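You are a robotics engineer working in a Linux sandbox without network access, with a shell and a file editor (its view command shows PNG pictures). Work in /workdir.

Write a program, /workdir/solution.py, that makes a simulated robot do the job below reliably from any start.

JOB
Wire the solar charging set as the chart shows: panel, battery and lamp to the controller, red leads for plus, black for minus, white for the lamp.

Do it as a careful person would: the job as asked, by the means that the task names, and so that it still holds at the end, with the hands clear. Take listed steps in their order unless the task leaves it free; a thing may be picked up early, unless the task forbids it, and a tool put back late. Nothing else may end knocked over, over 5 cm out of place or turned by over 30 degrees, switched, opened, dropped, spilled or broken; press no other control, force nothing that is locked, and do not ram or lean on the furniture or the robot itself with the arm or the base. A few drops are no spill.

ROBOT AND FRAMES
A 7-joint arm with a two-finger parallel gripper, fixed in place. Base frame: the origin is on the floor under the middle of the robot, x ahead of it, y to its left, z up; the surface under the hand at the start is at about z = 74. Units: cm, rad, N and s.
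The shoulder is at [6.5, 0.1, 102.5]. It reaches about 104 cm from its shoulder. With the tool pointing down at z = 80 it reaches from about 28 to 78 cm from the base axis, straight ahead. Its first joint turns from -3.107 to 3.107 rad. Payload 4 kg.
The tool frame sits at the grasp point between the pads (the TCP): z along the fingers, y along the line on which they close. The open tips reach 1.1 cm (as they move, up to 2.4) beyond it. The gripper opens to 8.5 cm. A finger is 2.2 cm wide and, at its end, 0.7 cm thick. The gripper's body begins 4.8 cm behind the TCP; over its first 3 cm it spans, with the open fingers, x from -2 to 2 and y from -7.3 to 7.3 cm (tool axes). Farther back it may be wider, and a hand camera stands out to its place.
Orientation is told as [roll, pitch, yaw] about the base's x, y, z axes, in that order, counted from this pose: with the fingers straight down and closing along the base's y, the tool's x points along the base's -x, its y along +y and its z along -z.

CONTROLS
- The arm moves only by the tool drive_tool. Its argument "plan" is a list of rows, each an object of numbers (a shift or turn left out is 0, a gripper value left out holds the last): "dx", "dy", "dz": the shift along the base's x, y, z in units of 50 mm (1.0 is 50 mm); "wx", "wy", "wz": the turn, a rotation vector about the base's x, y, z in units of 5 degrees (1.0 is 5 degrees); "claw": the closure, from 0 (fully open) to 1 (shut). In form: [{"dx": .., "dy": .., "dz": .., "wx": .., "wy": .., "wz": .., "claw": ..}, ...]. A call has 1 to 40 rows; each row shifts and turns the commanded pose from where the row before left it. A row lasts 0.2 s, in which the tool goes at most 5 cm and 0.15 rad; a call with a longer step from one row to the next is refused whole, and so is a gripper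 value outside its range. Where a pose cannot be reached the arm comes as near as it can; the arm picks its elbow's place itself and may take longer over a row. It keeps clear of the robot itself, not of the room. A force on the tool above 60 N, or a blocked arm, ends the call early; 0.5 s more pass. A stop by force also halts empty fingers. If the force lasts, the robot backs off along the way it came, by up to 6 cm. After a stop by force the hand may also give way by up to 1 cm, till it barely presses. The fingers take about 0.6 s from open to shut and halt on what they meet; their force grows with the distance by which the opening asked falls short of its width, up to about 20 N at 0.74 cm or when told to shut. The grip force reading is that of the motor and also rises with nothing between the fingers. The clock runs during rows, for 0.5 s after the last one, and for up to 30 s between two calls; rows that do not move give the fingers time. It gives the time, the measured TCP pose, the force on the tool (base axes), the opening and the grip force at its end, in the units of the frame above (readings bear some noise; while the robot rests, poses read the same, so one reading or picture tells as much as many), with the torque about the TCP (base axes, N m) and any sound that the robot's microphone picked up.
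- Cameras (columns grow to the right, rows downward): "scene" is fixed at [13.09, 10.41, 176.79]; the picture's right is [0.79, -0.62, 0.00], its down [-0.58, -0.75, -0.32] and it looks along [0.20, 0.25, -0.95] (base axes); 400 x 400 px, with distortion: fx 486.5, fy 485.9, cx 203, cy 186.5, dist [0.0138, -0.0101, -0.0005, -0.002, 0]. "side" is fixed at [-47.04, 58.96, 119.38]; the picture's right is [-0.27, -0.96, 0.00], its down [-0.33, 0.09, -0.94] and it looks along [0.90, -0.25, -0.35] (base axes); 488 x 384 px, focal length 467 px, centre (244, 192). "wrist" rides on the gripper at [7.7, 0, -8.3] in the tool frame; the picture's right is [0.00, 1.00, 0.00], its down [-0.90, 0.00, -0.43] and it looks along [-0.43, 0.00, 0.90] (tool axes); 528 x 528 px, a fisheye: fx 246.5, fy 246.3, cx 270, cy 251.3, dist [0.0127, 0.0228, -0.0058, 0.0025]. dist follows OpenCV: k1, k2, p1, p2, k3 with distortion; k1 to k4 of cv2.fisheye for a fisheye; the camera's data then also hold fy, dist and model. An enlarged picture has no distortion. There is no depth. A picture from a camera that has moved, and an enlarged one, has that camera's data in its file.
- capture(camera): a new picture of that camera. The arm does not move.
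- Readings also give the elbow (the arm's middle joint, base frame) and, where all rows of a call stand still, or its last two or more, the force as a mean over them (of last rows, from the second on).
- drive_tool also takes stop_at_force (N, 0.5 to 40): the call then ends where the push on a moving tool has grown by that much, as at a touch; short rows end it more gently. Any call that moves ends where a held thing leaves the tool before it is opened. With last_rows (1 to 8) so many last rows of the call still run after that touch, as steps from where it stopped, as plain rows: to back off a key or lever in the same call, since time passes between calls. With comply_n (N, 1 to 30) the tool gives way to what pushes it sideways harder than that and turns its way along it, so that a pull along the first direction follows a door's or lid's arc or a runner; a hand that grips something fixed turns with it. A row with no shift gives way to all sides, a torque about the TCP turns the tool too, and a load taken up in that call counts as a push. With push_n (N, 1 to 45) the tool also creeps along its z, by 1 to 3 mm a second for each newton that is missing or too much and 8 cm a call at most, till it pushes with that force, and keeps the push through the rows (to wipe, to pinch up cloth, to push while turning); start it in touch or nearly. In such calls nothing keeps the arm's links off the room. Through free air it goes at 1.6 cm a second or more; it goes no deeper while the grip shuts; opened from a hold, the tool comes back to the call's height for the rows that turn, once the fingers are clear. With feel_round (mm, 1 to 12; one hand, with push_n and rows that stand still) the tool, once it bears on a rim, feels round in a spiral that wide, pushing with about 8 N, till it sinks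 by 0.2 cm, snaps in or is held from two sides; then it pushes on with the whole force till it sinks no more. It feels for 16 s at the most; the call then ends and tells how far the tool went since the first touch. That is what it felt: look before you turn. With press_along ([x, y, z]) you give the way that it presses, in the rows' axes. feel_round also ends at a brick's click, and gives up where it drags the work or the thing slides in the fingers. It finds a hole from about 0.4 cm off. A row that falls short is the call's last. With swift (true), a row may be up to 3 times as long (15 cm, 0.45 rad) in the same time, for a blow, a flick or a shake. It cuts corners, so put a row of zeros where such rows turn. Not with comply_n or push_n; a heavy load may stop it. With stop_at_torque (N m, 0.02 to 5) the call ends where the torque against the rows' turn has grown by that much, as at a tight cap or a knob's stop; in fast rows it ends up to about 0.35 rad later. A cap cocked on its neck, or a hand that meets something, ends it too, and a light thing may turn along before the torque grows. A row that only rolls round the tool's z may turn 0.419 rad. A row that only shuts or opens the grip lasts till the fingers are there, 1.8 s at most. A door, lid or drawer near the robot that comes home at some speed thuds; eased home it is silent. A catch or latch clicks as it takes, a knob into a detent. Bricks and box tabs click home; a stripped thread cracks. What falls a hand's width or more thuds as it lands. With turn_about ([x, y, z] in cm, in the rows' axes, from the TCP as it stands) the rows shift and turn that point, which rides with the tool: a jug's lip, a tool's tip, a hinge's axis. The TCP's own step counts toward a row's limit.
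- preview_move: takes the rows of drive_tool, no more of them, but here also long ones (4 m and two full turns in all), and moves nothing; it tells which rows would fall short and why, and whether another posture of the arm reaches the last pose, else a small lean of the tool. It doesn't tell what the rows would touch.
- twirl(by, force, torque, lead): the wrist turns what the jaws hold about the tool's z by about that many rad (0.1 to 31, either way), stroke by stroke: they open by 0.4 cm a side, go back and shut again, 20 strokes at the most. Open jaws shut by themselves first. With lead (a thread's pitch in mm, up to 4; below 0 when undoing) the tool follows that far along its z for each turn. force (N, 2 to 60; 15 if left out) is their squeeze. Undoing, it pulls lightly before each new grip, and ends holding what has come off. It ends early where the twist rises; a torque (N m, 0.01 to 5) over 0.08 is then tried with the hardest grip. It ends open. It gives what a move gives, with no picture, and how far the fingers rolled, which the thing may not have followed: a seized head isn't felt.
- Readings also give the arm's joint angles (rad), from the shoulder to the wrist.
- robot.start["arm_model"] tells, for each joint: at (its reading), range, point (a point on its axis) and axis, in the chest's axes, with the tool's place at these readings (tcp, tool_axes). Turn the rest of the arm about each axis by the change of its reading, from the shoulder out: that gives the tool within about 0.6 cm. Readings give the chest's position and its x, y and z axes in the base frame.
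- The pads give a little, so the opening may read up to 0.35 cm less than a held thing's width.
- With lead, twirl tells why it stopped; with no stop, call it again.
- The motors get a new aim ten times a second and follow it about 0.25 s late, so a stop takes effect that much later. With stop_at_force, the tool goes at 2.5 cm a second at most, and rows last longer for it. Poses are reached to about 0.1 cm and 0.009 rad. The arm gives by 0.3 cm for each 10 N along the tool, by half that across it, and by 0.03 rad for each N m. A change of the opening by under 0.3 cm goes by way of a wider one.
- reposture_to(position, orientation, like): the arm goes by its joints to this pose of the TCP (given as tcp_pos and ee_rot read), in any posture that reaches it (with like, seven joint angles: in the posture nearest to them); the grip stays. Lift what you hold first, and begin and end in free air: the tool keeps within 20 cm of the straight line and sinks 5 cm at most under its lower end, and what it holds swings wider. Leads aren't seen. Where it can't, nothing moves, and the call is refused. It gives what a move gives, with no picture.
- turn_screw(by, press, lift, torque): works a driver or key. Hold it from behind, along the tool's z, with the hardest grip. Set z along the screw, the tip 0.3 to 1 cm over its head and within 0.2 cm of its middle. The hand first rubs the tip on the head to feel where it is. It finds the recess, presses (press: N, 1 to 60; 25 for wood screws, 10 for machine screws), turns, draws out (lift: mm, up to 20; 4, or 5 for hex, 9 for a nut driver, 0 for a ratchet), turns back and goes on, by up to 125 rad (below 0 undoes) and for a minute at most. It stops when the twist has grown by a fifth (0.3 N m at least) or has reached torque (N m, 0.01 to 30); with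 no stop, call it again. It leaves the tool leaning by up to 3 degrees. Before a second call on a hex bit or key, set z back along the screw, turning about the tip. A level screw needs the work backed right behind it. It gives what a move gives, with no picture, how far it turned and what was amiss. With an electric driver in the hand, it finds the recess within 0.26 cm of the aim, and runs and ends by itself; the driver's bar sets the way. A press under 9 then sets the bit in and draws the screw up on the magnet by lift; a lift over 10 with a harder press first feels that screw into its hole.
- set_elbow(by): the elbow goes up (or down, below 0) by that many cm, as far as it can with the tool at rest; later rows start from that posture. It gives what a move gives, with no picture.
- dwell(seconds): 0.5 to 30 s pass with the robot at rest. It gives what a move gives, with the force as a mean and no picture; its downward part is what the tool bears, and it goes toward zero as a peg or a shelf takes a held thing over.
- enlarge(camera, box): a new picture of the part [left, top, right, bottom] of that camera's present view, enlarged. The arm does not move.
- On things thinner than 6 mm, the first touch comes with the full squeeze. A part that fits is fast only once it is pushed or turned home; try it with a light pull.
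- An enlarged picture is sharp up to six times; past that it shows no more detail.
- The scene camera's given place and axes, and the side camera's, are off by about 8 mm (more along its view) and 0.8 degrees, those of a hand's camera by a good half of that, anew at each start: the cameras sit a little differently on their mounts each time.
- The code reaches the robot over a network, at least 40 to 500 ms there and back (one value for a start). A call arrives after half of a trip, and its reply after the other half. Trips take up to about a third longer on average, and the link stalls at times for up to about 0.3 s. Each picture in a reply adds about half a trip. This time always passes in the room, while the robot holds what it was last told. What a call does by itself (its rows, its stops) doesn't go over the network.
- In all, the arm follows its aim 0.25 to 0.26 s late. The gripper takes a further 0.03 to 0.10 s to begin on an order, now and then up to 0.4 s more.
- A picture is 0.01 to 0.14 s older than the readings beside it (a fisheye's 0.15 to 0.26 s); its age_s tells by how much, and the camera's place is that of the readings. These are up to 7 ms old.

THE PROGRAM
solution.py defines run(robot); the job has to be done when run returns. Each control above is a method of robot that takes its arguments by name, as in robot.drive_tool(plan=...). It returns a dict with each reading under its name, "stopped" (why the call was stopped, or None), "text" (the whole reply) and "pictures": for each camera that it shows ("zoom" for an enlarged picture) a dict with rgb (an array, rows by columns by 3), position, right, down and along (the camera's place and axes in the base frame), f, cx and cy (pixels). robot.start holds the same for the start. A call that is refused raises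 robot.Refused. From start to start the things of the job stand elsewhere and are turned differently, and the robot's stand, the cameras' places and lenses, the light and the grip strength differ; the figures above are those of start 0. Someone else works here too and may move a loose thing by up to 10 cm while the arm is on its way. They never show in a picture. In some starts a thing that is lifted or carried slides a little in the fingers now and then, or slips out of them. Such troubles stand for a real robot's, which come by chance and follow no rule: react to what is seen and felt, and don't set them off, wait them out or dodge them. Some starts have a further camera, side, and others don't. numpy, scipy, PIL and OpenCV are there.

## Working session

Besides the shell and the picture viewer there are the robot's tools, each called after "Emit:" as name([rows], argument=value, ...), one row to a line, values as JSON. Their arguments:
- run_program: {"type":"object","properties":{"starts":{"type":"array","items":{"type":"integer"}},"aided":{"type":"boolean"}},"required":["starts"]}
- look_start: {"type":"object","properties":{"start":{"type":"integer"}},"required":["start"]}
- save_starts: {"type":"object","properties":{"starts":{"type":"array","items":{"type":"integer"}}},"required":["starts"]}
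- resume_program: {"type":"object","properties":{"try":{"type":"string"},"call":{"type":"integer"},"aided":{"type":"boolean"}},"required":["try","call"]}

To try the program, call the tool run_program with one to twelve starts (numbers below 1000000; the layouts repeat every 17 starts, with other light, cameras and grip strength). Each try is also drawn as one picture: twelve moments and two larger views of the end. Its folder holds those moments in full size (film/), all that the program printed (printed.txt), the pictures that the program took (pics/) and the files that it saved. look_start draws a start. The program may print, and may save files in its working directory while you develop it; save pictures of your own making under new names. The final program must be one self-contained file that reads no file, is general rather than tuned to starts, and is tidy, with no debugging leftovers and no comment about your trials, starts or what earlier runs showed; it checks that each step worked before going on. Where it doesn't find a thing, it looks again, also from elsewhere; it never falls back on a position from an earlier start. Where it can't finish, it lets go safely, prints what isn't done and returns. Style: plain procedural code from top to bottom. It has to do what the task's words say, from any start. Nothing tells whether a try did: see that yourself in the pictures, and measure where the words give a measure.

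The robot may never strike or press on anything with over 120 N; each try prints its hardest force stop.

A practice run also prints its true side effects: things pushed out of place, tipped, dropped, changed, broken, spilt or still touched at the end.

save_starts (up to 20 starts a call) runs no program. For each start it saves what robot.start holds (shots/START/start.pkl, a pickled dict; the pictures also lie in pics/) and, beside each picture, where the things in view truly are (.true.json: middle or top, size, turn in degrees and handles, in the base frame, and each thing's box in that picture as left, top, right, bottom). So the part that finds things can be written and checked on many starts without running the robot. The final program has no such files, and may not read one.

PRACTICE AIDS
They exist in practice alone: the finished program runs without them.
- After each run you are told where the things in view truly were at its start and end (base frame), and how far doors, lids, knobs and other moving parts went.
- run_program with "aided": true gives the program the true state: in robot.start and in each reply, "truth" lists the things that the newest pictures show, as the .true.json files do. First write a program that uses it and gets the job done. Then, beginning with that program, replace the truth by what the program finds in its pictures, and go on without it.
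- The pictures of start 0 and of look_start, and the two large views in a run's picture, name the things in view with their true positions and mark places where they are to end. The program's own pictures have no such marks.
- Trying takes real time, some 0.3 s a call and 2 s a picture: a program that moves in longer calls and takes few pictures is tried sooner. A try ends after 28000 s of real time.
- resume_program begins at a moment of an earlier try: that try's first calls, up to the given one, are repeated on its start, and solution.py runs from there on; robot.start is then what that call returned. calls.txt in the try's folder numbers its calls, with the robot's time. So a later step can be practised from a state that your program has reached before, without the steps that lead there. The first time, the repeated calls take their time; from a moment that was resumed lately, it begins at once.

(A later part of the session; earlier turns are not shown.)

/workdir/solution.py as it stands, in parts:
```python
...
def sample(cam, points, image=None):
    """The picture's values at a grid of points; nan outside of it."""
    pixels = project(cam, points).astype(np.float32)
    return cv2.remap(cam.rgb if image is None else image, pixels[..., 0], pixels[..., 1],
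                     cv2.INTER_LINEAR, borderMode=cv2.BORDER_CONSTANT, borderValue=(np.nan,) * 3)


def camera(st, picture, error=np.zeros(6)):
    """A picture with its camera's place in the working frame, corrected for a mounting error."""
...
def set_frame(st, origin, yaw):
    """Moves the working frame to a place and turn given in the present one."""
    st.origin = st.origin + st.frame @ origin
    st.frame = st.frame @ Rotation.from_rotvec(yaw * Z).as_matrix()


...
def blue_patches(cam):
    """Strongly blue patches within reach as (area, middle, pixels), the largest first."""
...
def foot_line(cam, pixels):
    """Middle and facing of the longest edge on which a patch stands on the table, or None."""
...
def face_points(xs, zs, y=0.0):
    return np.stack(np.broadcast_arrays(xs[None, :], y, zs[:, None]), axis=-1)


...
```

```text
  t=30 [41.31 43.34 35.98] yaw -45 err [ 0.03  0.07 -0.02] F [ 0.2 -0.   0.8] 8.56 {}  [] [1.3, 0.4, 0.7, 1.3, 2.9, -1.2, 0.1]
  t=37 [30.65 32.7  36.03] yaw -43 err [ 0.04 -0.    0.03] F [ 0.2 -0.5  0.1] 8.56 {'stop_at_force': 20}  [] [1.8, 0.1, 1.0, 1.6, 3.1, -1.2, -0.0]
  t=39 [-1.000e-02 -1.174e+01  2.211e+01] yaw 0 err [-0.11  0.11 -0.03] F [-0.   0.3 -0.2] 8.56 {}  [] [1.4, 0.6, 0.8, 1.6, 2.6, -0.9, 0.3]
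row []
  t=42 [41.83 43.75 36.13] yaw -44 err [0.04 0.05 0.13] F [-0.2 -0.3  0.4] 8.56 {}  [] [1.4, 0.5, 0.9, 1.3, 2.7, -1.3, 0.2]
  t=62 [-3.67 46.94 35.85] yaw 5 err [ 0.11 -0.14 -0.15] F [-0.3  0.1  0.1] 8.56 {'stop_at_force': 20}  [] [2.7, 0.7, 1.8, 1.4, 2.3, -1.6, 0.6]
  t=67 [-2.000e-02 -1.184e+01  2.212e+01] yaw 0 err [-0.12  0.01 -0.02] F [ 0.2  0.2 -0. ] 8.56 {}  [] [1.5, 0.8, 1.4, 1.6, 2.1, -1.3, 1.0]
row []
  t=70 [44.61 39.9  35.89] yaw -35 err [-0.12  0.   -0.11] F [-0.3  0.2  0.4] 8.56 {}  [] [1.5, 0.7, 1.6, 1.3, 2.2, -1.5, 0.8]
  t=87 [ 4.74 37.78 35.97] yaw -7 err [ 0.01  0.08 -0.03] F [-0.4 -0.1 -0.2] 8.56 {'stop_at_force': 20}  [] [2.7, 0.8, 2.2, 1.7, 2.3, -1.7, 0.8]
  t=91 [  0.   -11.88  22.13] yaw 0 err [-0.1  -0.03 -0.01] F [ 0.2  0.6 -0.1] 8.56 {}  [] [1.6, 1.0, 1.6, 1.5, 2.0, -1.4, 0.8]
row []
  t=94 [44.83 43.15 36.02] yaw -45 err [-0.23  0.04  0.02] F [-0.2 -0.1  0.7] 8.56 {}  [] [1.5, 0.8, 1.7, 1.2, 2.1, -1.6, 0.6]
  t=104 [24.94 28.49 36.09] yaw -42 err [-0.25  0.04  0.09] F [-0.2 -0.   0.2] 8.56 {'stop_at_force': 20}  [] [2.2, 0.7, 2.2, 1.8, 2.4, -1.6, 0.8]
  t=108 [ -0.15 -11.76  22.16] yaw -0 err [-0.26  0.09  0.02] F [-0.3  0.6 -0.5] 8.56 {}  [] [1.6, 1.0, 1.6, 1.5, 2.0, -1.4, 0.7]
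row []
  t=110 [42.14 45.29 36.  ] yaw -46 err [-0.24  0.01  0.  ] F [-0.2  0.1  0.4] 8.56 {}  [] [1.6, 0.8, 1.7, 1.2, 2.1, -1.6, 0.5]
  t=136 [-17.57  33.91  36.08] yaw 27 err [-0.18  0.12  0.08] F [ 0.1  0.2 -0.1] 8.56 {'stop_at_force': 20}  [] [3.1, 1.0, 2.2, 1.6, 2.1, -2.0, 0.9]
no row

start 3: the program ran to its end; ended at 226 s after 53 calls; force stops 0; side effects: none; picture: runs/007_start3/film.png
truly, at the start (base frame, cm): red patch lead middle [20.3, 37.9, 74.3]; red lead plug middle [27.6, 45.8, 74.6], turned -61.0 degrees; red lead plug middle [30.9, 39.8, 74.6], turned -61.0 degrees; black patch lead middle [37.2, 26.6, 74.3]; black lead plug middle [37.1, 37.2, 74.6], turned -18.0 degrees; black lead plug middle [43.6, 35.1, 74.6], turned -18.0 degrees; white patch lead middle [39.8, 14.4, 74.3]; white lead plug middle [42.6, 25.9, 74.6], turned -31.0 degrees; white lead plug middle [48.5, 22.4, 74.6], turned -31.0 degrees; black patch lead middle [54.4, 5.8, 74.3]; black lead plug middle [52.2, 16.3, 74.6], turned -7.0 degrees; black lead plug middle [58.9, 15.5, 74.6], turned -7.0 degrees; red patch lead middle [51.7, -1.0, 74.4]; red lead plug middle [55.5, 8.8, 74.6], turned -37.0 degrees; red lead plug middle [60.8, 4.7, 74.6], turned -40.0 degrees
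truly, at the end (base frame, cm): red patch lead middle [20.3, 37.9, 74.3]; red lead plug middle [27.6, 45.8, 74.6], turned -61.0 degrees; red lead plug middle [30.9, 39.8, 74.6], turned -61.0 degrees; black patch lead middle [37.2, 26.6, 74.3]; black lead plug middle [37.1, 37.2, 74.6], turned -18.0 degrees; black lead plug middle [43.6, 35.1, 74.6], turned -18.0 degrees; white patch lead middle [39.8, 14.4, 74.3]; white lead plug middle [42.6, 25.9, 74.6], turned -31.0 degrees; white lead plug middle [48.5, 22.4, 74.6], turned -31.0 degrees; black patch lead middle [54.4, 5.8, 74.3]; black lead plug middle [52.2, 16.3, 74.6], turned -7.0 degrees; black lead plug middle [58.9, 15.5, 74.6], turned -7.0 degrees; red patch lead middle [51.7, -1.0, 74.4]; red lead plug middle [55.5, 8.8, 74.6], turned -37.0 degrees; red lead plug middle [60.8, 4.7, 74.6], turned -40.0 degrees; wiring chart middle [72.5, 45.7, 87.3], turned -39.0 degrees
rr [-0.26 -0.18  0.03] F [-0.1 -0.3  0.7] 8.54 {}  [] [1.6, 0.7, 1.7, 1.5, 2.3, -1.5, 0.9]
  t=110 [14.12 45.63 36.26] yaw -17 err [-0.25 -0.17  0.26] F [ 0.1 -0.  -0.3] 8.54 {'stop_at_force': 20}  [] [2.3, 0.8, 1.9, 1.5, 2.3, -1.7, 0.7]
  t=114 [ -0.15 -12.08  22.46] yaw 0 err [-0.14 -0.12  0.34] F [ 0.2  0.2 -0.2] 8.54 {}  [] [1.4, 0.7, 1.5, 1.8, 2.1, -1.3, 1.3]
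row [([-35.9, 0.0, 3.9], 'white'), ([-21.9, 0.0, 3.4], 'black')]
  t=117 [47.27 26.2  36.22] yaw -36 err [-0.11  0.05  0.22] F [-0.  -0.   0.6] 8.54 {}  [] [1.4, 0.6, 1.7, 1.5, 2.3, -1.5, 1.1]
  t=133 [16.16 44.99 36.33] yaw -20 err [-0.32 -0.09  0.33] F [ 0.2  0.2 -0.2] 8.54 {'stop_at_force': 20}  [] [2.3, 0.8, 1.9, 1.5, 2.2, -1.7, 0.7]
  t=138 [ -0.23 -12.01  22.4 ] yaw 0 err [-0.23 -0.05  0.28] F [ 0.6  0.1 -0.2] 8.54 {}  [] [1.4, 0.7, 1.5, 1.8, 2.1, -1.3, 1.4]
row [([-22.7, 0.0, 3.7], 'white'), ([-19.9, 0.0, 4.9], 'black'), ([-12.7, 0.0, 3.3], 'red'), ([-9.2, 0.0, 2.5], 'black')]
  t=140 [ 3.81 -8.64 18.52] yaw 0 err [-0.18 -0.07  0.08] F [0.3 0.3 0.2] 8.54 {}  [] [1.2, 0.8, 1.4, 1.7, 2.0, -1.3, 1.4]
row [([-19.7, 0.0, 4.9], 'black'), ([-13.0, 0.0, 3.3], 'red'), ([-9.7, 0.0, 2.5], 'black')]
  t=143 [-1.31 -9.75 20.04] yaw 12 err [-0.27 -0.02  0.13] F [-0.1 -0.1  0.3] 8.54 {}  [] [1.3, 0.8, 1.4, 1.8, 2.0, -1.3, 1.6]
row [([-19.7, 0.0, 4.9], 'black'), ([-12.7, 0.0, 3.2], 'red')]
  t=146 [47.09 28.26 36.26] yaw -23 err [-0.03  0.    0.26] F [-0.4  0.1  1. ] 8.54 {}  [] [1.4, 0.6, 1.6, 1.4, 2.2, -1.6, 1.3]
  t=163 [36.51 -9.83 36.17] yaw -105 err [-0.19  0.04  0.17] F [ 0.2 -0.5  0.2] 8.54 {'stop_at_force': 20}  [] [1.2, 0.5, 2.2, 1.8, 2.6, -1.5, 0.8]
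  t=168 [ -0.24 -11.96  22.33] yaw 0 err [-0.24 -0.    0.21] F [-0.2  0.1 -0.3] 8.54 {}  [] [1.5, 1.0, 1.6, 1.6, 2.0, -1.4, 0.9]
row [([-32.2, 0.0, 3.9], 'white')]
  t=171 [46.71 37.15 36.07] yaw -46 err [-0.12 -0.06  0.07] F [-0.1  0.2  0.5] 8.54 {}  [] [1.5, 0.8, 1.7, 1.3, 2.1, -1.6, 0.7]
  t=200 [ 24.69 -28.71  36.22] yaw -139 err [-0.02  0.16  0.22] F [ 0.2 -0.2  0.2] 8.54 {'stop_at_force': 20}  [] [1.0, 0.2, 2.3, 1.8, 2.9, -1.3, 0.4]
  t=219 [35.65 12.8  36.01] yaw -71 err [-0.21  0.23  0.01] F [ 0.3  0.3 -0. ] 8.54 {'stop_at_force': 20}  [] [1.7, 0.7, 2.3, 1.8, 2.5, -1.6, 0.9]
  t=223 [  0.04 -12.01  22.21] yaw 0 err [ 0.05 -0.05  0.09] F [-0.3  0.4  0.1] 8.54 {}  [] [1.5, 0.9, 1.7, 1.7, 2.0, -1.4, 1.0]
row []
  t=226 [44.96 34.15 36.18] yaw -45 err [-0.17  0.07  0.18] F [-0.2  0.   0.8] 8.54 {}  [] [1.5, 0.8, 1.8, 1.4, 2.1, -1.6, 0.8]
no row

start 4: the program ran to its end; ended at 279 s after 57 calls; force stops 0; side effects: none; picture: runs/007_start4/film.png
truly, at the start (base frame, cm): red patch lead middle [21.9, 57.4, 74.3]; red lead plug middle [27.3, 66.6, 74.6], turned -49.0 degrees; red lead plug middle [31.8, 61.5, 74.6], turned -49.0 degrees; black patch lead middle [26.4, 43.6, 74.3]; black lead plug middle [34.6, 50.5, 74.6], turned -69.0 degrees; black lead plug middle [37.0, 44.2, 74.6], turned -69.0 degrees; white patch lead middle [38.4, 28.9, 74.3]; white lead plug middle [41.2, 40.4, 74.6], turned -31.0 degrees; white lead plug middle [47.1, 36.9, 74.6], turned -31.0 degrees; black patch lead middle [47.5, 20.3, 74.4]; black lead plug middle [51.6, 30.2, 74.6], turned -40.0 degrees; black lead plug middle [56.7, 25.5, 74.6], turned -43.0 degrees; red patch lead middle [51.3, 14.1, 74.4]; red lead plug middle [59.3, 20.8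, 74.6], turned -69.0 degrees; red lead plug middle [61.9, 15.6, 74.6], turned -64.0 degrees
truly, at the end (base frame, cm): red patch lead middle [21.9, 57.4, 74.3]; red lead plug middle [27.3, 66.6, 74.6], turned -49.0 degrees; red lead plug middle [31.8, 61.5, 74.6], turned -49.0 degrees; black patch lead middle [26.4, 43.6, 74.3]; black lead plug middle [34.6, 50.5, 74.6], turned -69.0 degrees; black lead plug middle [37.0, 44.2, 74.6], turned -69.0 degrees; white patch lead middle [38.4, 28.9, 74.3]; white lead plug middle [41.2, 40.4, 74.6], turned -31.0 degrees; white lead plug middle [47.1, 36.9, 74.6], turned -31.0 degrees; black patch lead middle [47.5, 20.3, 74.4]; black lead plug middle [51.6, 30.2, 74.6], turned -40.0 degrees; black lead plug middle [56.7, 25.5, 74.6], turned -43.0 degrees; red patch lead middle [51.3, 14.1, 74.4]; red lead plug middle [59.3, 20.8, 74.6], turned -69.0 degrees; red lead plug middle [61.9, 15.6, 74.6], turned -64.0 degrees; wiring chart middle [62.3, 67.5, 87.3], turned -45.0 degrees
.2  0.3  0.3] 8.53 {}  [] [2.1, 1.1, 1.4, 0.3, 2.1, -1.8, -0.9]
  t=202 [38.04  4.23 28.75] yaw -84 err [ 0.26  0.15 -7.25] F [ 0.1 -0.  -0.1] 8.53 {'stop_at_force': 20}  [] [1.7, 0.5, 2.1, 2.0, 2.6, -1.2, 0.7]
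  t=208 [  0.27 -11.75  14.9 ] yaw -0 err [ 0.29  0.19 -7.22] F [-0.2  0.3 -0.2] 8.53 {}  [] [1.4, 1.1, 1.2, 1.1, 2.0, -1.2, 0.4]
row []
  t=211 [48.39 56.63 28.81] yaw -46 err [ 0.28  0.11 -7.19] F [-0.1  0.4  0.5] 8.53 {}  [] [1.3, 1.0, 1.2, 0.8, 2.2, -1.5, 0.2]
  t=214 [  0.24 -11.64  14.71] yaw -0 err [ 0.27  0.3  -7.41] F [ 0.1 -0.2 -0.2] 8.53 {}  [] [1.5, 0.9, 1.2, 1.7, 2.0, -1.0, 0.8]
row [([-24.0, 0.0, 3.2], 'red'), ([-20.0, 0.0, 3.1], 'black'), ([-10.8, 0.0, 2.9], 'red'), ([-6.7, 0.0, 2.8], 'black'), ([-2.0, 0.0, 2.7], 'red'), ([2.0, 0.0, 2.6], 'black'), ([6.8, 0.0, 2.5], 'white')]
  t=217 [ 4.11 -8.34 11.16] yaw -0 err [ 0.14  0.21 -7.29] F [ 0.4  0.6 -0.4] 8.53 {}  [] [1.4, 1.0, 1.2, 1.6, 2.0, -1.0, 0.9]
row [([-25.0, 0.0, 3.3], 'red'), ([-21.0, 0.0, 3.3], 'black'), ([-11.6, 0.0, 3.0], 'red'), ([-7.4, 0.0, 3.0], 'black'), ([-2.6, 0.0, 2.8], 'red'), ([1.5, 0.0, 2.7], 'black'), ([4.5, 0.0, 5.4], 'white'), ([6.4, 0.0, 2.6], 'white')]
  t=220 [-0.91 -9.48 12.61] yaw 11 err [ 0.14  0.23 -7.31] F [-0.4 -0.2  0.3] 8.53 {}  [] [1.5, 0.9, 1.1, 1.6, 2.0, -1.0, 1.0]
row [([-24.2, 0.0, 3.2], 'red'), ([-20.3, 0.0, 3.1], 'black'), ([-10.9, 0.0, 2.9], 'red'), ([-6.8, 0.0, 2.8], 'black'), ([-2.0, 0.0, 2.7], 'red'), ([2.1, 0.0, 2.6], 'black'), ([7.0, 0.0, 2.5], 'white')]
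  t=224 [  3.3  -14.1   17.89] yaw -11 err [ 0.24  0.26 -7.17] F [ 0.4 -0.3  0.6] 8.53 {}  [] [1.6, 0.8, 1.4, 1.7, 2.1, -1.1, 0.7]
row [([-24.0, 0.0, 3.1], 'red'), ([-20.1, 0.0, 3.0], 'black'), ([-10.9, 0.0, 2.8], 'red'), ([-6.9, 0.0, 2.7], 'black'), ([-2.3, 0.0, 2.6], 'red'), ([1.7, 0.0, 2.5], 'black')]
  t=227 [44.56 38.28 28.77] yaw -55 err [ 0.28 -0.08 -7.23] F [-0.4  0.   0.4] 8.53 {}  [] [1.6, 0.7, 1.5, 1.5, 2.3, -1.3, 0.5]
  t=252 [ 33.83 -17.56  28.73] yaw -117 err [ 0.35  0.41 -7.27] F [-3.  11.  -0.4] 8.53 {'stop_at_force': 20}  [] [1.3, 0.2, 2.2, 2.0, 2.8, -1.0, 0.5]
  t=271 [29.12 24.51 28.69] yaw -49 err [ 0.24 -0.19 -7.31] F [-0.1  0.  -0.1] 8.53 {'stop_at_force': 20}  [] [2.1, 0.7, 2.1, 2.0, 2.4, -1.4, 0.9]
  t=276 [  0.1  -11.7   15.01] yaw 0 err [ 0.12  0.24 -7.11] F [-0.2  0.5 -0.2] 8.53 {}  [] [1.4, 1.1, 1.4, 1.3, 1.9, -1.3, 0.6]
row []
  t=279 [49.16 51.87 28.78] yaw -45 err [ 0.24 -0.08 -7.22] F [-0.1  0.2  0.3] 8.53 {}  [] [1.4, 1.0, 1.5, 1.0, 2.0, -1.5, 0.4]
no row

start 5: the program ran to its end; ended at 125 s after 35 calls; force stops 0; side effects: none; picture: runs/007_start5/film.png
truly, at the start (base frame, cm): red patch lead middle [16.3, 57.0, 74.3]; red lead plug middle [25.3, 62.9, 74.6], turned -76.0 degrees; red lead plug middle [26.9, 56.2, 74.6], turned -76.0 degrees; black patch lead middle [27.3, 48.6, 74.3]; black lead plug middle [34.8, 56.2, 74.6], turned -63.0 degrees; black lead plug middle [37.9, 50.2, 74.6], turned -63.0 degrees; white patch lead middle [36.8, 33.7, 74.3]; white lead plug middle [46.8, 40.0, 74.6], turned -75.0 degrees; white lead plug middle [48.6, 33.4, 74.6], turned -75.0 degrees; black patch lead middle [51.9, 26.5, 74.3]; black lead plug middle [57.5, 35.6, 74.6], turned -50.0 degrees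; black lead plug middle [61.9, 30.3, 74.6], turned -50.0 degrees; red patch lead middle [53.8, 13.5, 74.3]; red lead plug middle [59.8, 22.4, 74.6], turned -53.0 degrees; red lead plug middle [64.0, 16.9, 74.6], turned -53.0 degrees
truly, at the end (base frame, cm): red patch lead middle [16.3, 57.0, 74.3]; red lead plug middle [25.3, 62.9, 74.6], turned -76.0 degrees; red lead plug middle [26.9, 56.2, 74.6], turned -76.0 degrees; black patch lead middle [27.3, 48.6, 74.3]; black lead plug middle [34.8, 56.2, 74.6], turned -63.0 degrees; black lead plug middle [37.9, 50.2, 74.6], turned -63.0 degrees; white patch lead middle [36.8, 33.7, 74.3]; white lead plug middle [46.8, 40.0, 74.6], turned -75.0 degrees; white lead plug middle [48.6, 33.4, 74.6], turned -75.0 degrees; black patch lead middle [51.9, 26.5, 74.3]; black lead plug middle [57.5, 35.6, 74.6], turned -50.0 degrees; black lead plug middle [61.9, 30.3, 74.6], turned -50.0 degrees; red patch lead middle [53.8, 13.5, 74.3]; red lead plug middle [59.8, 22.4, 74.6], turned -53.0 degrees; red lead plug middle [64.0, 16.9, 74.6], turned -53.0 degrees; push button block middle [4.4, 61.4, 76.1], turned 135.0 degrees
0.6, 1.4, 2.7, -0.9, 0.2]
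row []
  t=21 [45.62 46.66 35.86] yaw -44 err [-0.02 -0.09 -0.14] F [-0.3  0.3  0.5] 8.53 {}  [] [1.2, 0.6, 0.6, 1.1, 2.8, -1.3, 0.2]
  t=29 [33.72 34.2  36.11] yaw -44 err [-0.11  0.15  0.11] F [0.2 0.  0.3] 8.53 {'stop_at_force': 20}  [] [1.4, 0.2, 0.7, 1.5, 3.0, -1.3, 0.0]
  t=32 [ 2.000e-02 -1.214e+01  2.201e+01] yaw 0 err [ 0.02 -0.11 -0.08] F [ 0.   0.5 -0.1] 8.53 {}  [] [1.2, 0.6, 0.6, 1.4, 2.7, -0.9, 0.2]
row []
  t=35 [45.25 46.85 35.82] yaw -44 err [ 0.08  0.01 -0.18] F [-0.4 -0.1  0.6] 8.53 {}  [] [1.2, 0.5, 0.6, 1.1, 2.8, -1.3, 0.1]
  t=43 [31.58 36.   35.76] yaw -41 err [-0.06 -0.1  -0.24] F [-0.2 -0.2 -0. ] 8.53 {'stop_at_force': 20}  [] [1.5, 0.2, 0.6, 1.5, 3.0, -1.3, 0.0]
  t=45 [ -0.25 -12.1   22.01] yaw 0 err [-0.25 -0.07 -0.08] F [-0.1  0.5 -0.1] 8.53 {}  [] [1.2, 0.6, 0.5, 1.4, 2.8, -0.9, 0.2]
row []
  t=48 [45.7  46.45 36.02] yaw -44 err [0.04 0.09 0.02] F [-0.4 -0.2  0.7] 8.53 {}  [] [1.2, 0.5, 0.6, 1.1, 2.8, -1.3, 0.1]
  t=62 [29.63 23.87 35.97] yaw -51 err [ 0.01  0.06 -0.03] F [-0.1 -0.2  0. ] 8.53 {'stop_at_force': 20}  [] [2.1, 0.7, 2.2, 1.8, 2.5, -1.6, 0.8]
  t=65 [ -0.04 -12.03  22.01] yaw 0 err [-0.04 -0.   -0.08] F [-0.1  0.4 -0.2] 8.53 {}  [] [1.5, 1.0, 1.5, 1.3, 1.9, -1.4, 0.6]
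row []
  t=68 [47.11 47.74 36.08] yaw -44 err [0.01 0.04 0.08] F [-0.3 -0.2  0.1] 8.53 {}  [] [1.4, 0.9, 1.6, 1.0, 2.1, -1.7, 0.5]
  t=87 [37.66  2.86 35.89] yaw -85 err [-0.23 -0.07 -0.11] F [-0.1 -0.1 -0. ] 8.53 {'stop_at_force': 20}  [] [1.6, 0.5, 2.2, 1.9, 2.6, -1.5, 0.8]
  t=92 [  0.1  -12.15  22.11] yaw 0 err [ 0.1  -0.12  0.02] F [-0.4  0.5 -0.3] 8.53 {}  [] [1.5, 1.0, 1.5, 1.3, 2.0, -1.4, 0.6]
row [([13.6, 0.0, 3.2], 'white')]
  t=94 [45.63 51.35 35.99] yaw -43 err [ 0.03  0.   -0.01] F [0.1 0.2 0.3] 8.53 {}  [] [1.4, 0.9, 1.5, 0.9, 2.0, -1.7, 0.4]
  t=110 [10.97 36.52 35.94] yaw -17 err [-0.03  0.15 -0.06] F [-0.3  0.2  0.2] 8.53 {'stop_at_force': 20}  [] [2.6, 0.7, 2.1, 1.7, 2.4, -1.6, 0.8]
  t=114 [ -0.06 -11.9   22.18] yaw 0 err [-0.06  0.13  0.09] F [-0.3  0.5 -0.5] 8.53 {}  [] [1.4, 1.0, 1.4, 1.3, 2.0, -1.4, 0.6]
row []
  t=117 [49.08 47.35 36.13] yaw -45 err [0.05 0.12 0.13] F [ 0.1 -0.1  0.3] 8.53 {}  [] [1.3, 0.9, 1.5, 0.9, 2.1, -1.7, 0.4]
  t=122 [ -0.12 -11.91  22.2 ] yaw 0 err [-0.12  0.12  0.11] F [-0.7 -0.1  0. ] 8.53 {}  [] [2.2, 1.2, 1.6, 0.6, 2.0, -1.7, -0.8]
row []
  t=125 [-12.09  68.42  30.56] yaw -46 err [ 0.14 -0.04 -5.44] F [0.  0.  0.1] 8.53 {}  [] [2.0, 1.1, 1.5, 0.0, 1.9, -1.9, -1.1]
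no row

start 6: the program ran to its end; ended at 219 s after 65 calls; force stops 0; side effects: none; picture: runs/007_start6/film.png
truly, at the start (base frame, cm): red patch lead middle [35.1, 14.4, 74.3]; red lead plug middle [45.6, 16.5, 74.6], turned -97.0 degrees; red lead plug middle [44.8, 9.7, 74.6], turned -97.0 degrees; black patch lead middle [40.1, 3.7, 74.3]; black lead plug middle [50.3, 0.4, 74.6], turned -127.0 degrees; black lead plug middle [46.2, -5.1, 74.6], turned -127.0 degrees; white patch lead middle [32.7, -19.5, 74.3]; white lead plug middle [39.2, -9.6, 74.6], turned -50.0 degrees; white lead plug middle [43.6, -14.8, 74.6], turned -50.0 degrees; black patch lead middle [39.1, -29.7, 74.3]; black lead plug middle [47.1, -22.5, 74.6], turned -66.0 degrees; black lead plug middle [49.8, -28.8, 74.6], turned -66.0 degrees; red patch lead middle [33.6, -40.4, 74.3]; red lead plug middle [42.6, -34.6, 74.6], turned -75.0 degrees; red lead plug middle [44.3, -41.2, 74.6], turned -75.0 degrees; link block middle [44.5, 25.1, 75.9], turned -90.0 degrees
truly, at the end (base frame, cm): red patch lead middle [35.1, 14.4, 74.3]; red lead plug middle [45.6, 16.5, 74.6], turned -97.0 degrees; red lead plug middle [44.8, 9.7, 74.6], turned -97.0 degrees; black patch lead middle [40.1, 3.7, 74.3]; black lead plug middle [50.3, 0.4, 74.6], turned -127.0 degrees; black lead plug middle [46.2, -5.1, 74.6], turned -127.0 degrees; white patch lead middle [32.7, -19.5, 74.3]; white lead plug middle [39.2, -9.6, 74.6], turned -50.0 degrees; white lead plug middle [43.6, -14.8, 74.6], turned -50.0 degrees; black patch lead middle [39.1, -29.7, 74.3]; black lead plug middle [47.1, -22.5, 74.6], turned -66.0 degrees; black lead plug middle [49.8,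 -28.8, 74.6], turned -66.0 degrees; red patch lead middle [33.6, -40.4, 74.3]; red lead plug middle [42.6, -34.6, 74.6], turned -75.0 degrees; red lead plug middle [44.3, -41.2, 74.6], turned -75.0 degrees
.0, 1.5, 1.2, 2.2, -1.4, -0.2]
row []
  t=118 [53.01 41.35 36.01] yaw -89 err [-0.32  0.04  0.01] F [ 0.4 -0.3  0.5] 8.53 {}  [] [1.3, 0.9, 1.5, 0.9, 2.2, -1.7, -0.3]
  t=134 [43.07  6.11 36.  ] yaw -82 err [-0.3  0.   0. ] F [-0.2 -0.3 -0.4] 8.53 {'stop_at_force': 20}  [] [1.6, 0.4, 1.9, 1.7, 2.7, -1.4, 0.5]
  t=136 [  0.11 -12.17  22.3 ] yaw 0 err [ 0.05 -0.32  0.16] F [ 0.4  0.5 -0.5] 8.53 {}  [] [0.6, 0.4, 1.3, 2.0, 2.4, -0.9, 1.1]
row []
  t=139 [ 47.31 -12.6   36.05] yaw -89 err [-0.29 -0.04  0.05] F [-0.2  0.1  0.7] 8.53 {}  [] [0.8, 0.3, 1.5, 1.7, 2.7, -1.3, 0.8]
  t=152 [34.97 14.11 35.92] yaw -68 err [-0.31 -0.01 -0.08] F [-0.1  0.2  0.2] 8.53 {'stop_at_force': 20}  [] [1.8, 0.6, 2.2, 1.8, 2.5, -1.6, 0.8]
  t=155 [  0.19 -12.17  22.11] yaw 0 err [ 0.13 -0.32 -0.03] F [ 0.4  0.6 -0.4] 8.53 {}  [] [0.5, 0.5, 1.3, 1.9, 2.3, -1.0, 1.2]
row []
  t=158 [ 48.75 -13.87  36.07] yaw -88 err [-0.26 -0.07  0.07] F [-0.5 -0.1  0.4] 8.53 {}  [] [0.7, 0.4, 1.5, 1.6, 2.5, -1.3, 0.9]
  t=164 [36.85 -8.25 36.07] yaw -102 err [-0.24  0.02  0.07] F [-0.2  0.2  0.3] 8.53 {'stop_at_force': 20}  [] [1.3, 0.5, 2.2, 1.8, 2.6, -1.5, 0.8]
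  t=166 [  0.19 -12.17  22.25] yaw -0 err [ 0.12 -0.33  0.11] F [ 0.1  0.2 -0.5] 8.53 {}  [] [0.7, 0.5, 1.4, 2.0, 2.3, -1.0, 1.0]
row []
  t=169 [48.27 -9.27 36.06] yaw -91 err [-0.34 -0.05  0.06] F [-0.1  0.1  0.3] 8.53 {}  [] [1.0, 0.4, 1.7, 1.7, 2.6, -1.3, 0.8]
  t=190 [20.69 31.54 36.02] yaw -34 err [-0.45 -0.03  0.02] F [-0.5  0.3 -0.1] 8.53 {'stop_at_force': 20}  [] [2.3, 0.8, 2.3, 1.8, 2.4, -1.7, 0.9]
  t=196 [  0.27 -11.66  22.34] yaw -0 err [0.21 0.18 0.2 ] F [-0.4 -0.2  0.1] 8.53 {}  [] [0.5, 1.2, 1.6, 0.5, 2.1, -2.0, -1.7]
row []
  t=199 [67.91  8.54 28.38] yaw 162 err [-0.12 -0.05 -7.62] F [ 0.  -0.4 -0.2] 8.53 {}  [] [0.3, 1.1, 1.0, 0.2, 2.5, -2.1, -1.9]
  t=201 [ 6.39 -4.05 26.22] yaw -9 err [6.33 7.8  4.08] F [-0.4 -0.5  0. ] 8.53 {}  [] [0.3, 1.1, 0.8, 0.1, 2.6, -2.1, -2.0]
row []
  t=203 [64.5   5.38 34.74] yaw 158 err [-4.58 -4.28 -1.26] F [ 0.3 -0.3  0.2] 8.53 {}  [] [0.3, 0.9, 0.5, 0.3, 3.1, -2.1, -2.0]
  t=214 [40.83  1.84 34.79] yaw -87 err [-4.72 -4.3  -1.21] F [ 0.  -0.  -0.2] 8.53 {'stop_at_force': 20}  [] [1.9, 0.2, 2.1, 1.8, 2.9, -1.2, 0.3]
  t=216 [  4.36 -16.6   20.87] yaw -5 err [ 4.3  -4.75 -1.27] F [ 0.4  0.3 -0.7] 8.53 {}  [] [0.5, 0.4, 1.3, 2.1, 2.4, -0.8, 1.1]
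row []
  t=219 [ 38.97 -20.3   34.75] yaw -100 err [-4.79 -4.36 -1.25] F [-0.1  0.3  0.8] 8.53 {}  [] [1.0, 0.2, 1.9, 1.8, 2.7, -1.2, 0.8]
no row

start 7: the program ran to its end; ended at 89 s after 40 calls; force stops 0; side effects: none; picture: runs/007_start7/film.png
truly, at the start (base frame, cm): red patch lead middle [30.5, 39.5, 74.3]; red lead plug middle [31.3, 50.5, 74.6], turned -16.0 degrees; red lead plug middle [36.6, 47.5, 74.6], turned -20.0 degrees; black patch lead middle [39.2, 34.3, 74.3]; black lead plug middle [44.7, 43.7, 74.6], turned -45.0 degrees; black lead plug middle [48.9, 38.4, 74.6], turned -47.0 degrees; white patch lead middle [39.4, 27.7, 74.3]; white lead plug middle [43.9, 38.5, 74.6], turned -43.0 degrees; white lead plug middle [49.3, 34.3, 74.6], turned -39.0 degrees; black patch lead middle [52.8, 17.1, 74.4]; black lead plug middle [57.2, 26.9, 74.6], turned -43.0 degrees; black lead plug middle [62.1, 22.3, 74.6], turned -44.0 degrees; red patch lead middle [54.9, 10.4, 74.4]; red lead plug middle [64.4, 15.4, 74.6], turned -81.0 degrees; red lead plug middle [65.4, 8.6, 74.6], turned -81.0 degrees; red lamp block middle [15.1, 50.6, 76.3], turned -45.0 degrees
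truly, at the end (base frame, cm): red patch lead middle [30.5, 39.5, 74.3]; red lead plug middle [31.3, 50.5, 74.6], turned -16.0 degrees; red lead plug middle [36.6, 47.5, 74.6], turned -20.0 degrees; black patch lead middle [39.2, 34.3, 74.3]; black lead plug middle [44.7, 43.7, 74.6], turned -45.0 degrees; black lead plug middle [48.9, 38.4, 74.6], turned -47.0 degrees; white patch lead middle [39.4, 27.7, 74.3]; white lead plug middle [43.9, 38.5, 74.6], turned -43.0 degrees; white lead plug middle [49.3, 34.3, 74.6], turned -39.0 degrees; black patch lead middle [52.8, 17.1, 74.4]; black lead plug middle [57.2, 26.9, 74.6], turned -43.0 degrees; black lead plug middle [62.1, 22.3, 74.6], turned -44.0 degrees; red patch lead middle [54.9, 10.4, 74.4]; red lead plug middle [64.4, 15.4, 74.6], turned -81.0 degrees; red lead plug middle [65.4, 8.6, 74.6], turned -81.0 degrees; wiring chart middle [79.0, 52.7, 87.3], turned -44.0 degrees
0.7 -0.1] 8.5 {}  [] [1.4, 0.9, 1.5, 1.6, 2.0, -1.3, 0.9]
row [([-21.5, 0.0, 2.8], 'red'), ([-17.7, 0.0, 2.8], 'black'), ([-8.8, 0.0, 2.7], 'red'), ([-4.9, 0.0, 2.7], 'black'), ([-0.5, 0.0, 2.7], 'red'), ([3.4, 0.0, 2.6], 'black'), ([7.9, 0.0, 2.6], 'white'), ([17.0, 0.0, 2.5], 'red'), ([20.9, 0.0, 2.5], 'black')]
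  t=50 [ 3.78 -8.43 18.55] yaw 0 err [-0.19  0.05  0.05] F [ 0.   0.4 -0.1] 8.5 {}  [] [1.3, 1.0, 1.4, 1.5, 1.9, -1.3, 1.0]
row [([-22.0, 0.0, 2.9], 'red'), ([-18.2, 0.0, 2.8], 'black'), ([-9.2, 0.0, 2.8], 'red'), ([-5.3, 0.0, 2.7], 'black'), ([-0.8, 0.0, 2.7], 'red'), ([3.1, 0.0, 2.7], 'black'), ([7.7, 0.0, 2.6], 'white'), ([16.9, 0.0, 2.6], 'red'), ([20.8, 0.0, 2.5], 'black')]
  t=51 [-1.36 -9.74 19.9 ] yaw 11 err [-0.28 -0.1  -0.07] F [0.  0.  0.2] 8.5 {}  [] [1.4, 0.9, 1.4, 1.6, 2.0, -1.3, 1.1]
row [([-21.6, 0.0, 2.9], 'red'), ([-17.8, 0.0, 2.9], 'black'), ([-8.9, 0.0, 2.9], 'red'), ([-5.0, 0.0, 2.8], 'black'), ([-0.5, 0.0, 2.8], 'red'), ([3.3, 0.0, 2.8], 'black'), ([7.9, 0.0, 2.7], 'white'), ([17.0, 0.0, 2.7], 'red'), ([20.9, 0.0, 2.7], 'black'), ([31.2, 0.0, 2.6], 'white')]
  t=54 [ 4.55 -5.95 14.31] yaw -0 err [-0.2  -0.03 -0.07] F [ 0.3  0.3 -0.4] 8.5 {}  [] [1.2, 1.0, 1.3, 1.6, 1.8, -1.2, 1.1]
  t=56 [-11.64  -5.1   14.45] yaw 23 err [-0.11  0.08 -0.11] F [-0.4  0.2  0.1] 8.5 {}  [] [1.5, 1.0, 1.3, 1.5, 1.8, -1.2, 1.2]
  t=60 [-12.34  -1.97  18.67] yaw -28 err [-0.17  0.02 -0.02] F [-0.3  0.1  0.1] 8.5 {}  [] [1.2, 1.2, 1.3, 0.6, 2.0, -1.8, -0.2]
  t=64 [17.99 -2.16 18.62] yaw 27 err [-1.07 -0.14 -0.07] F [-0.4  0.4  0.5] 8.5 {}  [] [0.5, 1.3, 1.2, 0.0, 2.0, -1.9, 0.8]
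  t=67 [20.19 -5.51 14.51] yaw -22 err [-1.13 -0.25 -0.05] F [-0.   0.1 -0.1] 8.5 {}  [] [1.0, 1.1, 1.3, 1.3, 1.9, -1.2, 0.8]
  t=72 [-20.27  -4.64  14.18] yaw -2 err [-1.27 -0.24  0.09] F [-0.6  0.2  0.1] 8.5 {}  [] [1.6, 1.1, 1.3, 1.4, 2.0, -1.2, 0.4]
  t=75 [ 3.57 -5.27 19.01] yaw -2 err [-1.19 -0.32 -0.03] F [ 0.3 -0.4  0. ] 8.5 {}  [] [1.1, 1.0, 1.3, 1.1, 2.1, -1.5, 0.7]
  t=78 [27.21 -4.43 14.16] yaw -2 err [-1.3  -0.02  0.07] F [ 0.3  0.2 -0.1] 8.5 {}  [] [0.7, 1.1, 1.2, 1.0, 1.9, -1.4, 1.0]
False
  t=82 [-1.34 -9.71 23.82] yaw -2 err [-1.31  0.01  0.03] F [ 0.1  0.1 -0.3] 8.5 {}  [] [1.2, 1.0, 1.4, 1.1, 2.2, -1.7, 0.6]
  t=85 [-15.39  -9.73  23.77] yaw -2 err [-1.36 -0.   -0.02] F [-0.2  0.3 -0. ] 8.5 {}  [] [1.5, 1.0, 1.4, 1.1, 2.2, -1.7, 0.4]
  t=88 [12.73 -9.81 23.75] yaw -2 err [-1.24 -0.09 -0.04] F [0.2 0.3 0. ] 8.5 {}  [] [0.9, 1.0, 1.3, 0.9, 2.2, -1.7, 0.8]

start 8: the program ran to its end; ended at 199 s after 47 calls; force stops 0; side effects: none; picture: runs/007_start8/film.png
truly, at the start (base frame, cm): red patch lead middle [36.4, 19.7, 74.3]; red lead plug middle [46.5, 23.2, 74.6], turned -89.0 degrees; red lead plug middle [46.6, 16.4, 74.6], turned -89.0 degrees; black patch lead middle [41.3, 4.1, 74.3]; black lead plug middle [49.4, 11.1, 74.6], turned -68.0 degrees; black lead plug middle [52.0, 4.8, 74.6], turned -68.0 degrees; white patch lead middle [33.5, -10.4, 74.2]; white lead plug middle [43.1, -3.8, 74.6], turned -70.0 degrees; white lead plug middle [45.5, -10.2, 74.6], turned -70.0 degrees; black patch lead middle [31.3, -21.4, 74.3]; black lead plug middle [38.3, -13.3, 74.6], turned -60.0 degrees; black lead plug middle [41.8, -19.1, 74.6], turned -59.0 degrees; red patch lead middle [41.0, -21.9, 74.3]; red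 lead plug middle [50.1, -15.4, 74.6], turned -99.0 degrees; red lead plug middle [49.1, -22.1, 74.6], turned -99.0 degrees
truly, at the end (base frame, cm): red patch lead middle [36.4, 19.7, 74.3]; red lead plug middle [46.5, 23.2, 74.6], turned -89.0 degrees; red lead plug middle [46.6, 16.4, 74.6], turned -89.0 degrees; black patch lead middle [41.3, 4.1, 74.3]; black lead plug middle [49.4, 11.1, 74.6], turned -68.0 degrees; black lead plug middle [52.0, 4.8, 74.6], turned -68.0 degrees; white patch lead middle [33.5, -10.4, 74.2]; white lead plug middle [43.1, -3.8, 74.6], turned -70.0 degrees; white lead plug middle [45.5, -10.2, 74.6], turned -70.0 degrees; black patch lead middle [31.3, -21.4, 74.3]; black lead plug middle [38.3, -13.3, 74.6], turned -60.0 degrees; black lead plug middle [41.8, -19.1, 74.6], turned -59.0 degrees; red patch lead middle [41.0, -21.9, 74.3]; red lead plug middle [50.1, -15.4, 74.6], turned -99.0 degrees; red lead plug middle [49.1, -22.1, 74.6], turned -99.0 degrees; wiring chart middle [76.4, -10.2, 87.3], turned -91.0 degrees
 [-1.0, -0.8, -1.0, 1.7, 2.3, -1.7, 0.9]
  t=81 [ -0.06 -11.68  22.08] yaw 1 err [-0.04  0.3   0.02] F [ 0.3  0.5 -0.3] 8.5 {}  [] [-2.4, -0.6, -1.6, 1.9, 2.2, -1.1, 1.2]
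row []
  t=83 [50.84 -2.92 36.14] yaw -81 err [ 0.22 -0.08  0.14] F [-0.   0.1  0.4] 8.5 {}  [] [-2.3, -0.5, -1.5, 1.6, 2.4, -1.4, 1.0]
  t=87 [ 3.52 -6.67 24.69] yaw 18 err [3.54 5.31 2.63] F [ 0.2  0.  -0.8] 8.5 {}  [] [-2.7, -1.2, -1.6, 0.0, 1.9, -2.0, -1.6]
row []
  t=90 [66.14 17.4  38.56] yaw -148 err [-3.79 -5.01  2.56] F [-0.1 -0.2  0.3] 8.5 {}  [] [-2.5, -1.0, -1.5, 0.4, 2.0, -2.0, -1.0]
  t=102 [40.98  7.52 38.48] yaw -57 err [-3.89 -5.2   2.48] F [ 0.1 -0.1  0.1] 8.5 {'stop_at_force': 20}  [] [-1.7, -0.3, -1.4, 1.6, 2.6, -1.5, 1.0]
  t=104 [  5.11 -15.76  24.49] yaw 17 err [ 5.12 -3.78  2.43] F [ 0.3  0.3 -0.4] 8.5 {}  [] [-2.3, -0.4, -1.7, 2.0, 2.4, -1.0, 1.2]
row []
  t=107 [40.55 -8.97 38.59] yaw -55 err [-3.69 -5.09  2.59] F [-0.6 -0.2  0.3] 8.5 {}  [] [-2.3, -0.1, -1.6, 1.6, 2.7, -1.5, 1.4]
  t=121 [35.08 22.78 38.45] yaw -37 err [-3.84 -5.32  2.45] F [-0.3  0.2  0.1] 8.5 {'stop_at_force': 20}  [] [-1.4, -0.6, -1.2, 1.6, 2.4, -1.7, 1.1]
  t=125 [  5.26 -15.78  24.51] yaw 17 err [ 5.28 -3.8   2.45] F [-0.1  0.1 -0.1] 8.5 {}  [] [-2.4, -0.5, -1.6, 2.0, 2.3, -1.2, 1.4]
row []
  t=127 [ 41.39 -11.6   38.61] yaw -55 err [-3.63 -5.2   2.61] F [-0.4 -0.3  0.7] 8.5 {}  [] [-2.6, -0.3, -1.6, 1.6, 2.6, -1.6, 1.6]
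  t=141 [ 21.2  -33.42  38.74] yaw -121 err [-2.72 -3.89  2.74] F [0.1 5.5 1.7] 8.47 {'stop_at_force': 20} stopped in row 12: the force on the tool changed by as much as was asked; the commanded po [] [-2.1, 0.1, -0.9, 1.6, 3.0, -1.4, 0.7]
  t=146 [  0.19 -11.95  21.94] yaw -0 err [ 0.2   0.03 -0.12] F [-0.2  0.5 -0.1] 8.53 {}  [] [-2.1, -0.6, -1.8, 1.9, 2.3, -0.9, 0.6]
row []
  t=149 [51.49  6.35 35.88] yaw -90 err [-0.03 -0.11 -0.12] F [-0.4 -0.1  0.3] 8.53 {}  [] [-2.0, -0.4, -1.6, 1.6, 2.6, -1.3, 0.4]
  t=174 [  5.37 -35.83  35.87] yaw -171 err [ 2.3   2.05 -0.13] F [ 0.  -0.5 -0.3] 8.53 {'stop_at_force': 20}  [] [-1.9, -0.0, -0.3, 1.7, 3.1, -1.2, 0.3]
  t=192 [38.74 -8.63 35.69] yaw -103 err [ 2.33  2.23 -0.31] F [ 0.2  0.1 -0.3] 8.53 {'stop_at_force': 20}  [] [-1.5, -0.1, -1.0, 1.8, 2.9, -1.3, 0.3]
  t=196 [-2.13 -9.71 21.93] yaw 4 err [-2.11  2.27 -0.13] F [-0.3  0.1 -0.5] 8.53 {}  [] [-2.2, -0.5, -1.9, 1.9, 2.4, -0.9, 0.7]
row []
  t=199 [53.42  7.04 35.92] yaw -81 err [ 2.19  2.14 -0.08] F [ 0.1 -0.1  0.6] 8.53 {}  [] [-2.2, -0.4, -1.8, 1.5, 2.6, -1.3, 0.5]
no row
```

```bash
cd /workdir; cat > dev/util.py <<'EOF'
import json, cv2, numpy as np, glob, pickle
def load(path):
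    d = json.load(open(path.replace('.png', '.json'))); d['rgb'] = cv2.imread(path)[..., ::-1].copy(); return d
def save(path, im, k=1):
    im = np.nan_to_num(np.asarray(im, np.float32)).clip(0, 255).astype(np.uint8)
    if k != 1: im = cv2.resize(im, None, fx=k, fy=k, interpolation=cv2.INTER_CUBIC if k > 1 else cv2.INTER_AREA)
    cv2.imwrite(path, im[..., ::-1] if im.ndim == 3 else im)
EOF
cat > dev/t_row.py <<'EOF'
import sys; sys.path[:0]=['.','dev']
from solution import *
from util import *
out=[]
for s in (0,2,3,5):
    fs=sorted(glob.glob(f'runs/007_start{s}/pics/*_wrist.png'))[1:3]
    st=SimpleNamespace(origin=74*Z, frame=np.eye(3))
    p=load(fs[0]); cam=camera(st,p)
    P=blue_patches(cam); f=foot_line(cam,P[0][2]); print(s, f, np.degrees(f[1]))
    im=cam.rgb.copy(); im[P[0][2][:,1],P[0][2][:,0]]=[0,255,255]
    set_frame(st,*f)
    cam=camera(st,load(fs[1]))
    face=sample(cam, face_points(np.arange(-50,50,.1),np.arange(10,-2,-.1)))
    out.append(np.hstack([im[200:400,170:370],np.pad(face,((0,80),(0,0),(0,0)))]))
save('view/a.png',np.vstack(out),1.3)
EOF
python3 dev/t_row.py
```

```text
0 (array([42.662746, 51.02037 ,  0.      ], dtype=float32), np.float32(-0.78615195)) -45.043186
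2 (array([49.448524, 51.808   ,  0.      ], dtype=float32), np.float32(-0.7994229)) -45.80356
3 (array([53.961823, 38.951305,  0.      ], dtype=float32), np.float32(-0.7865535)) -45.066193
5 (array([54.05963, 55.17491,  0.     ], dtype=float32), np.float32(-0.7704501)) -44.143536
```

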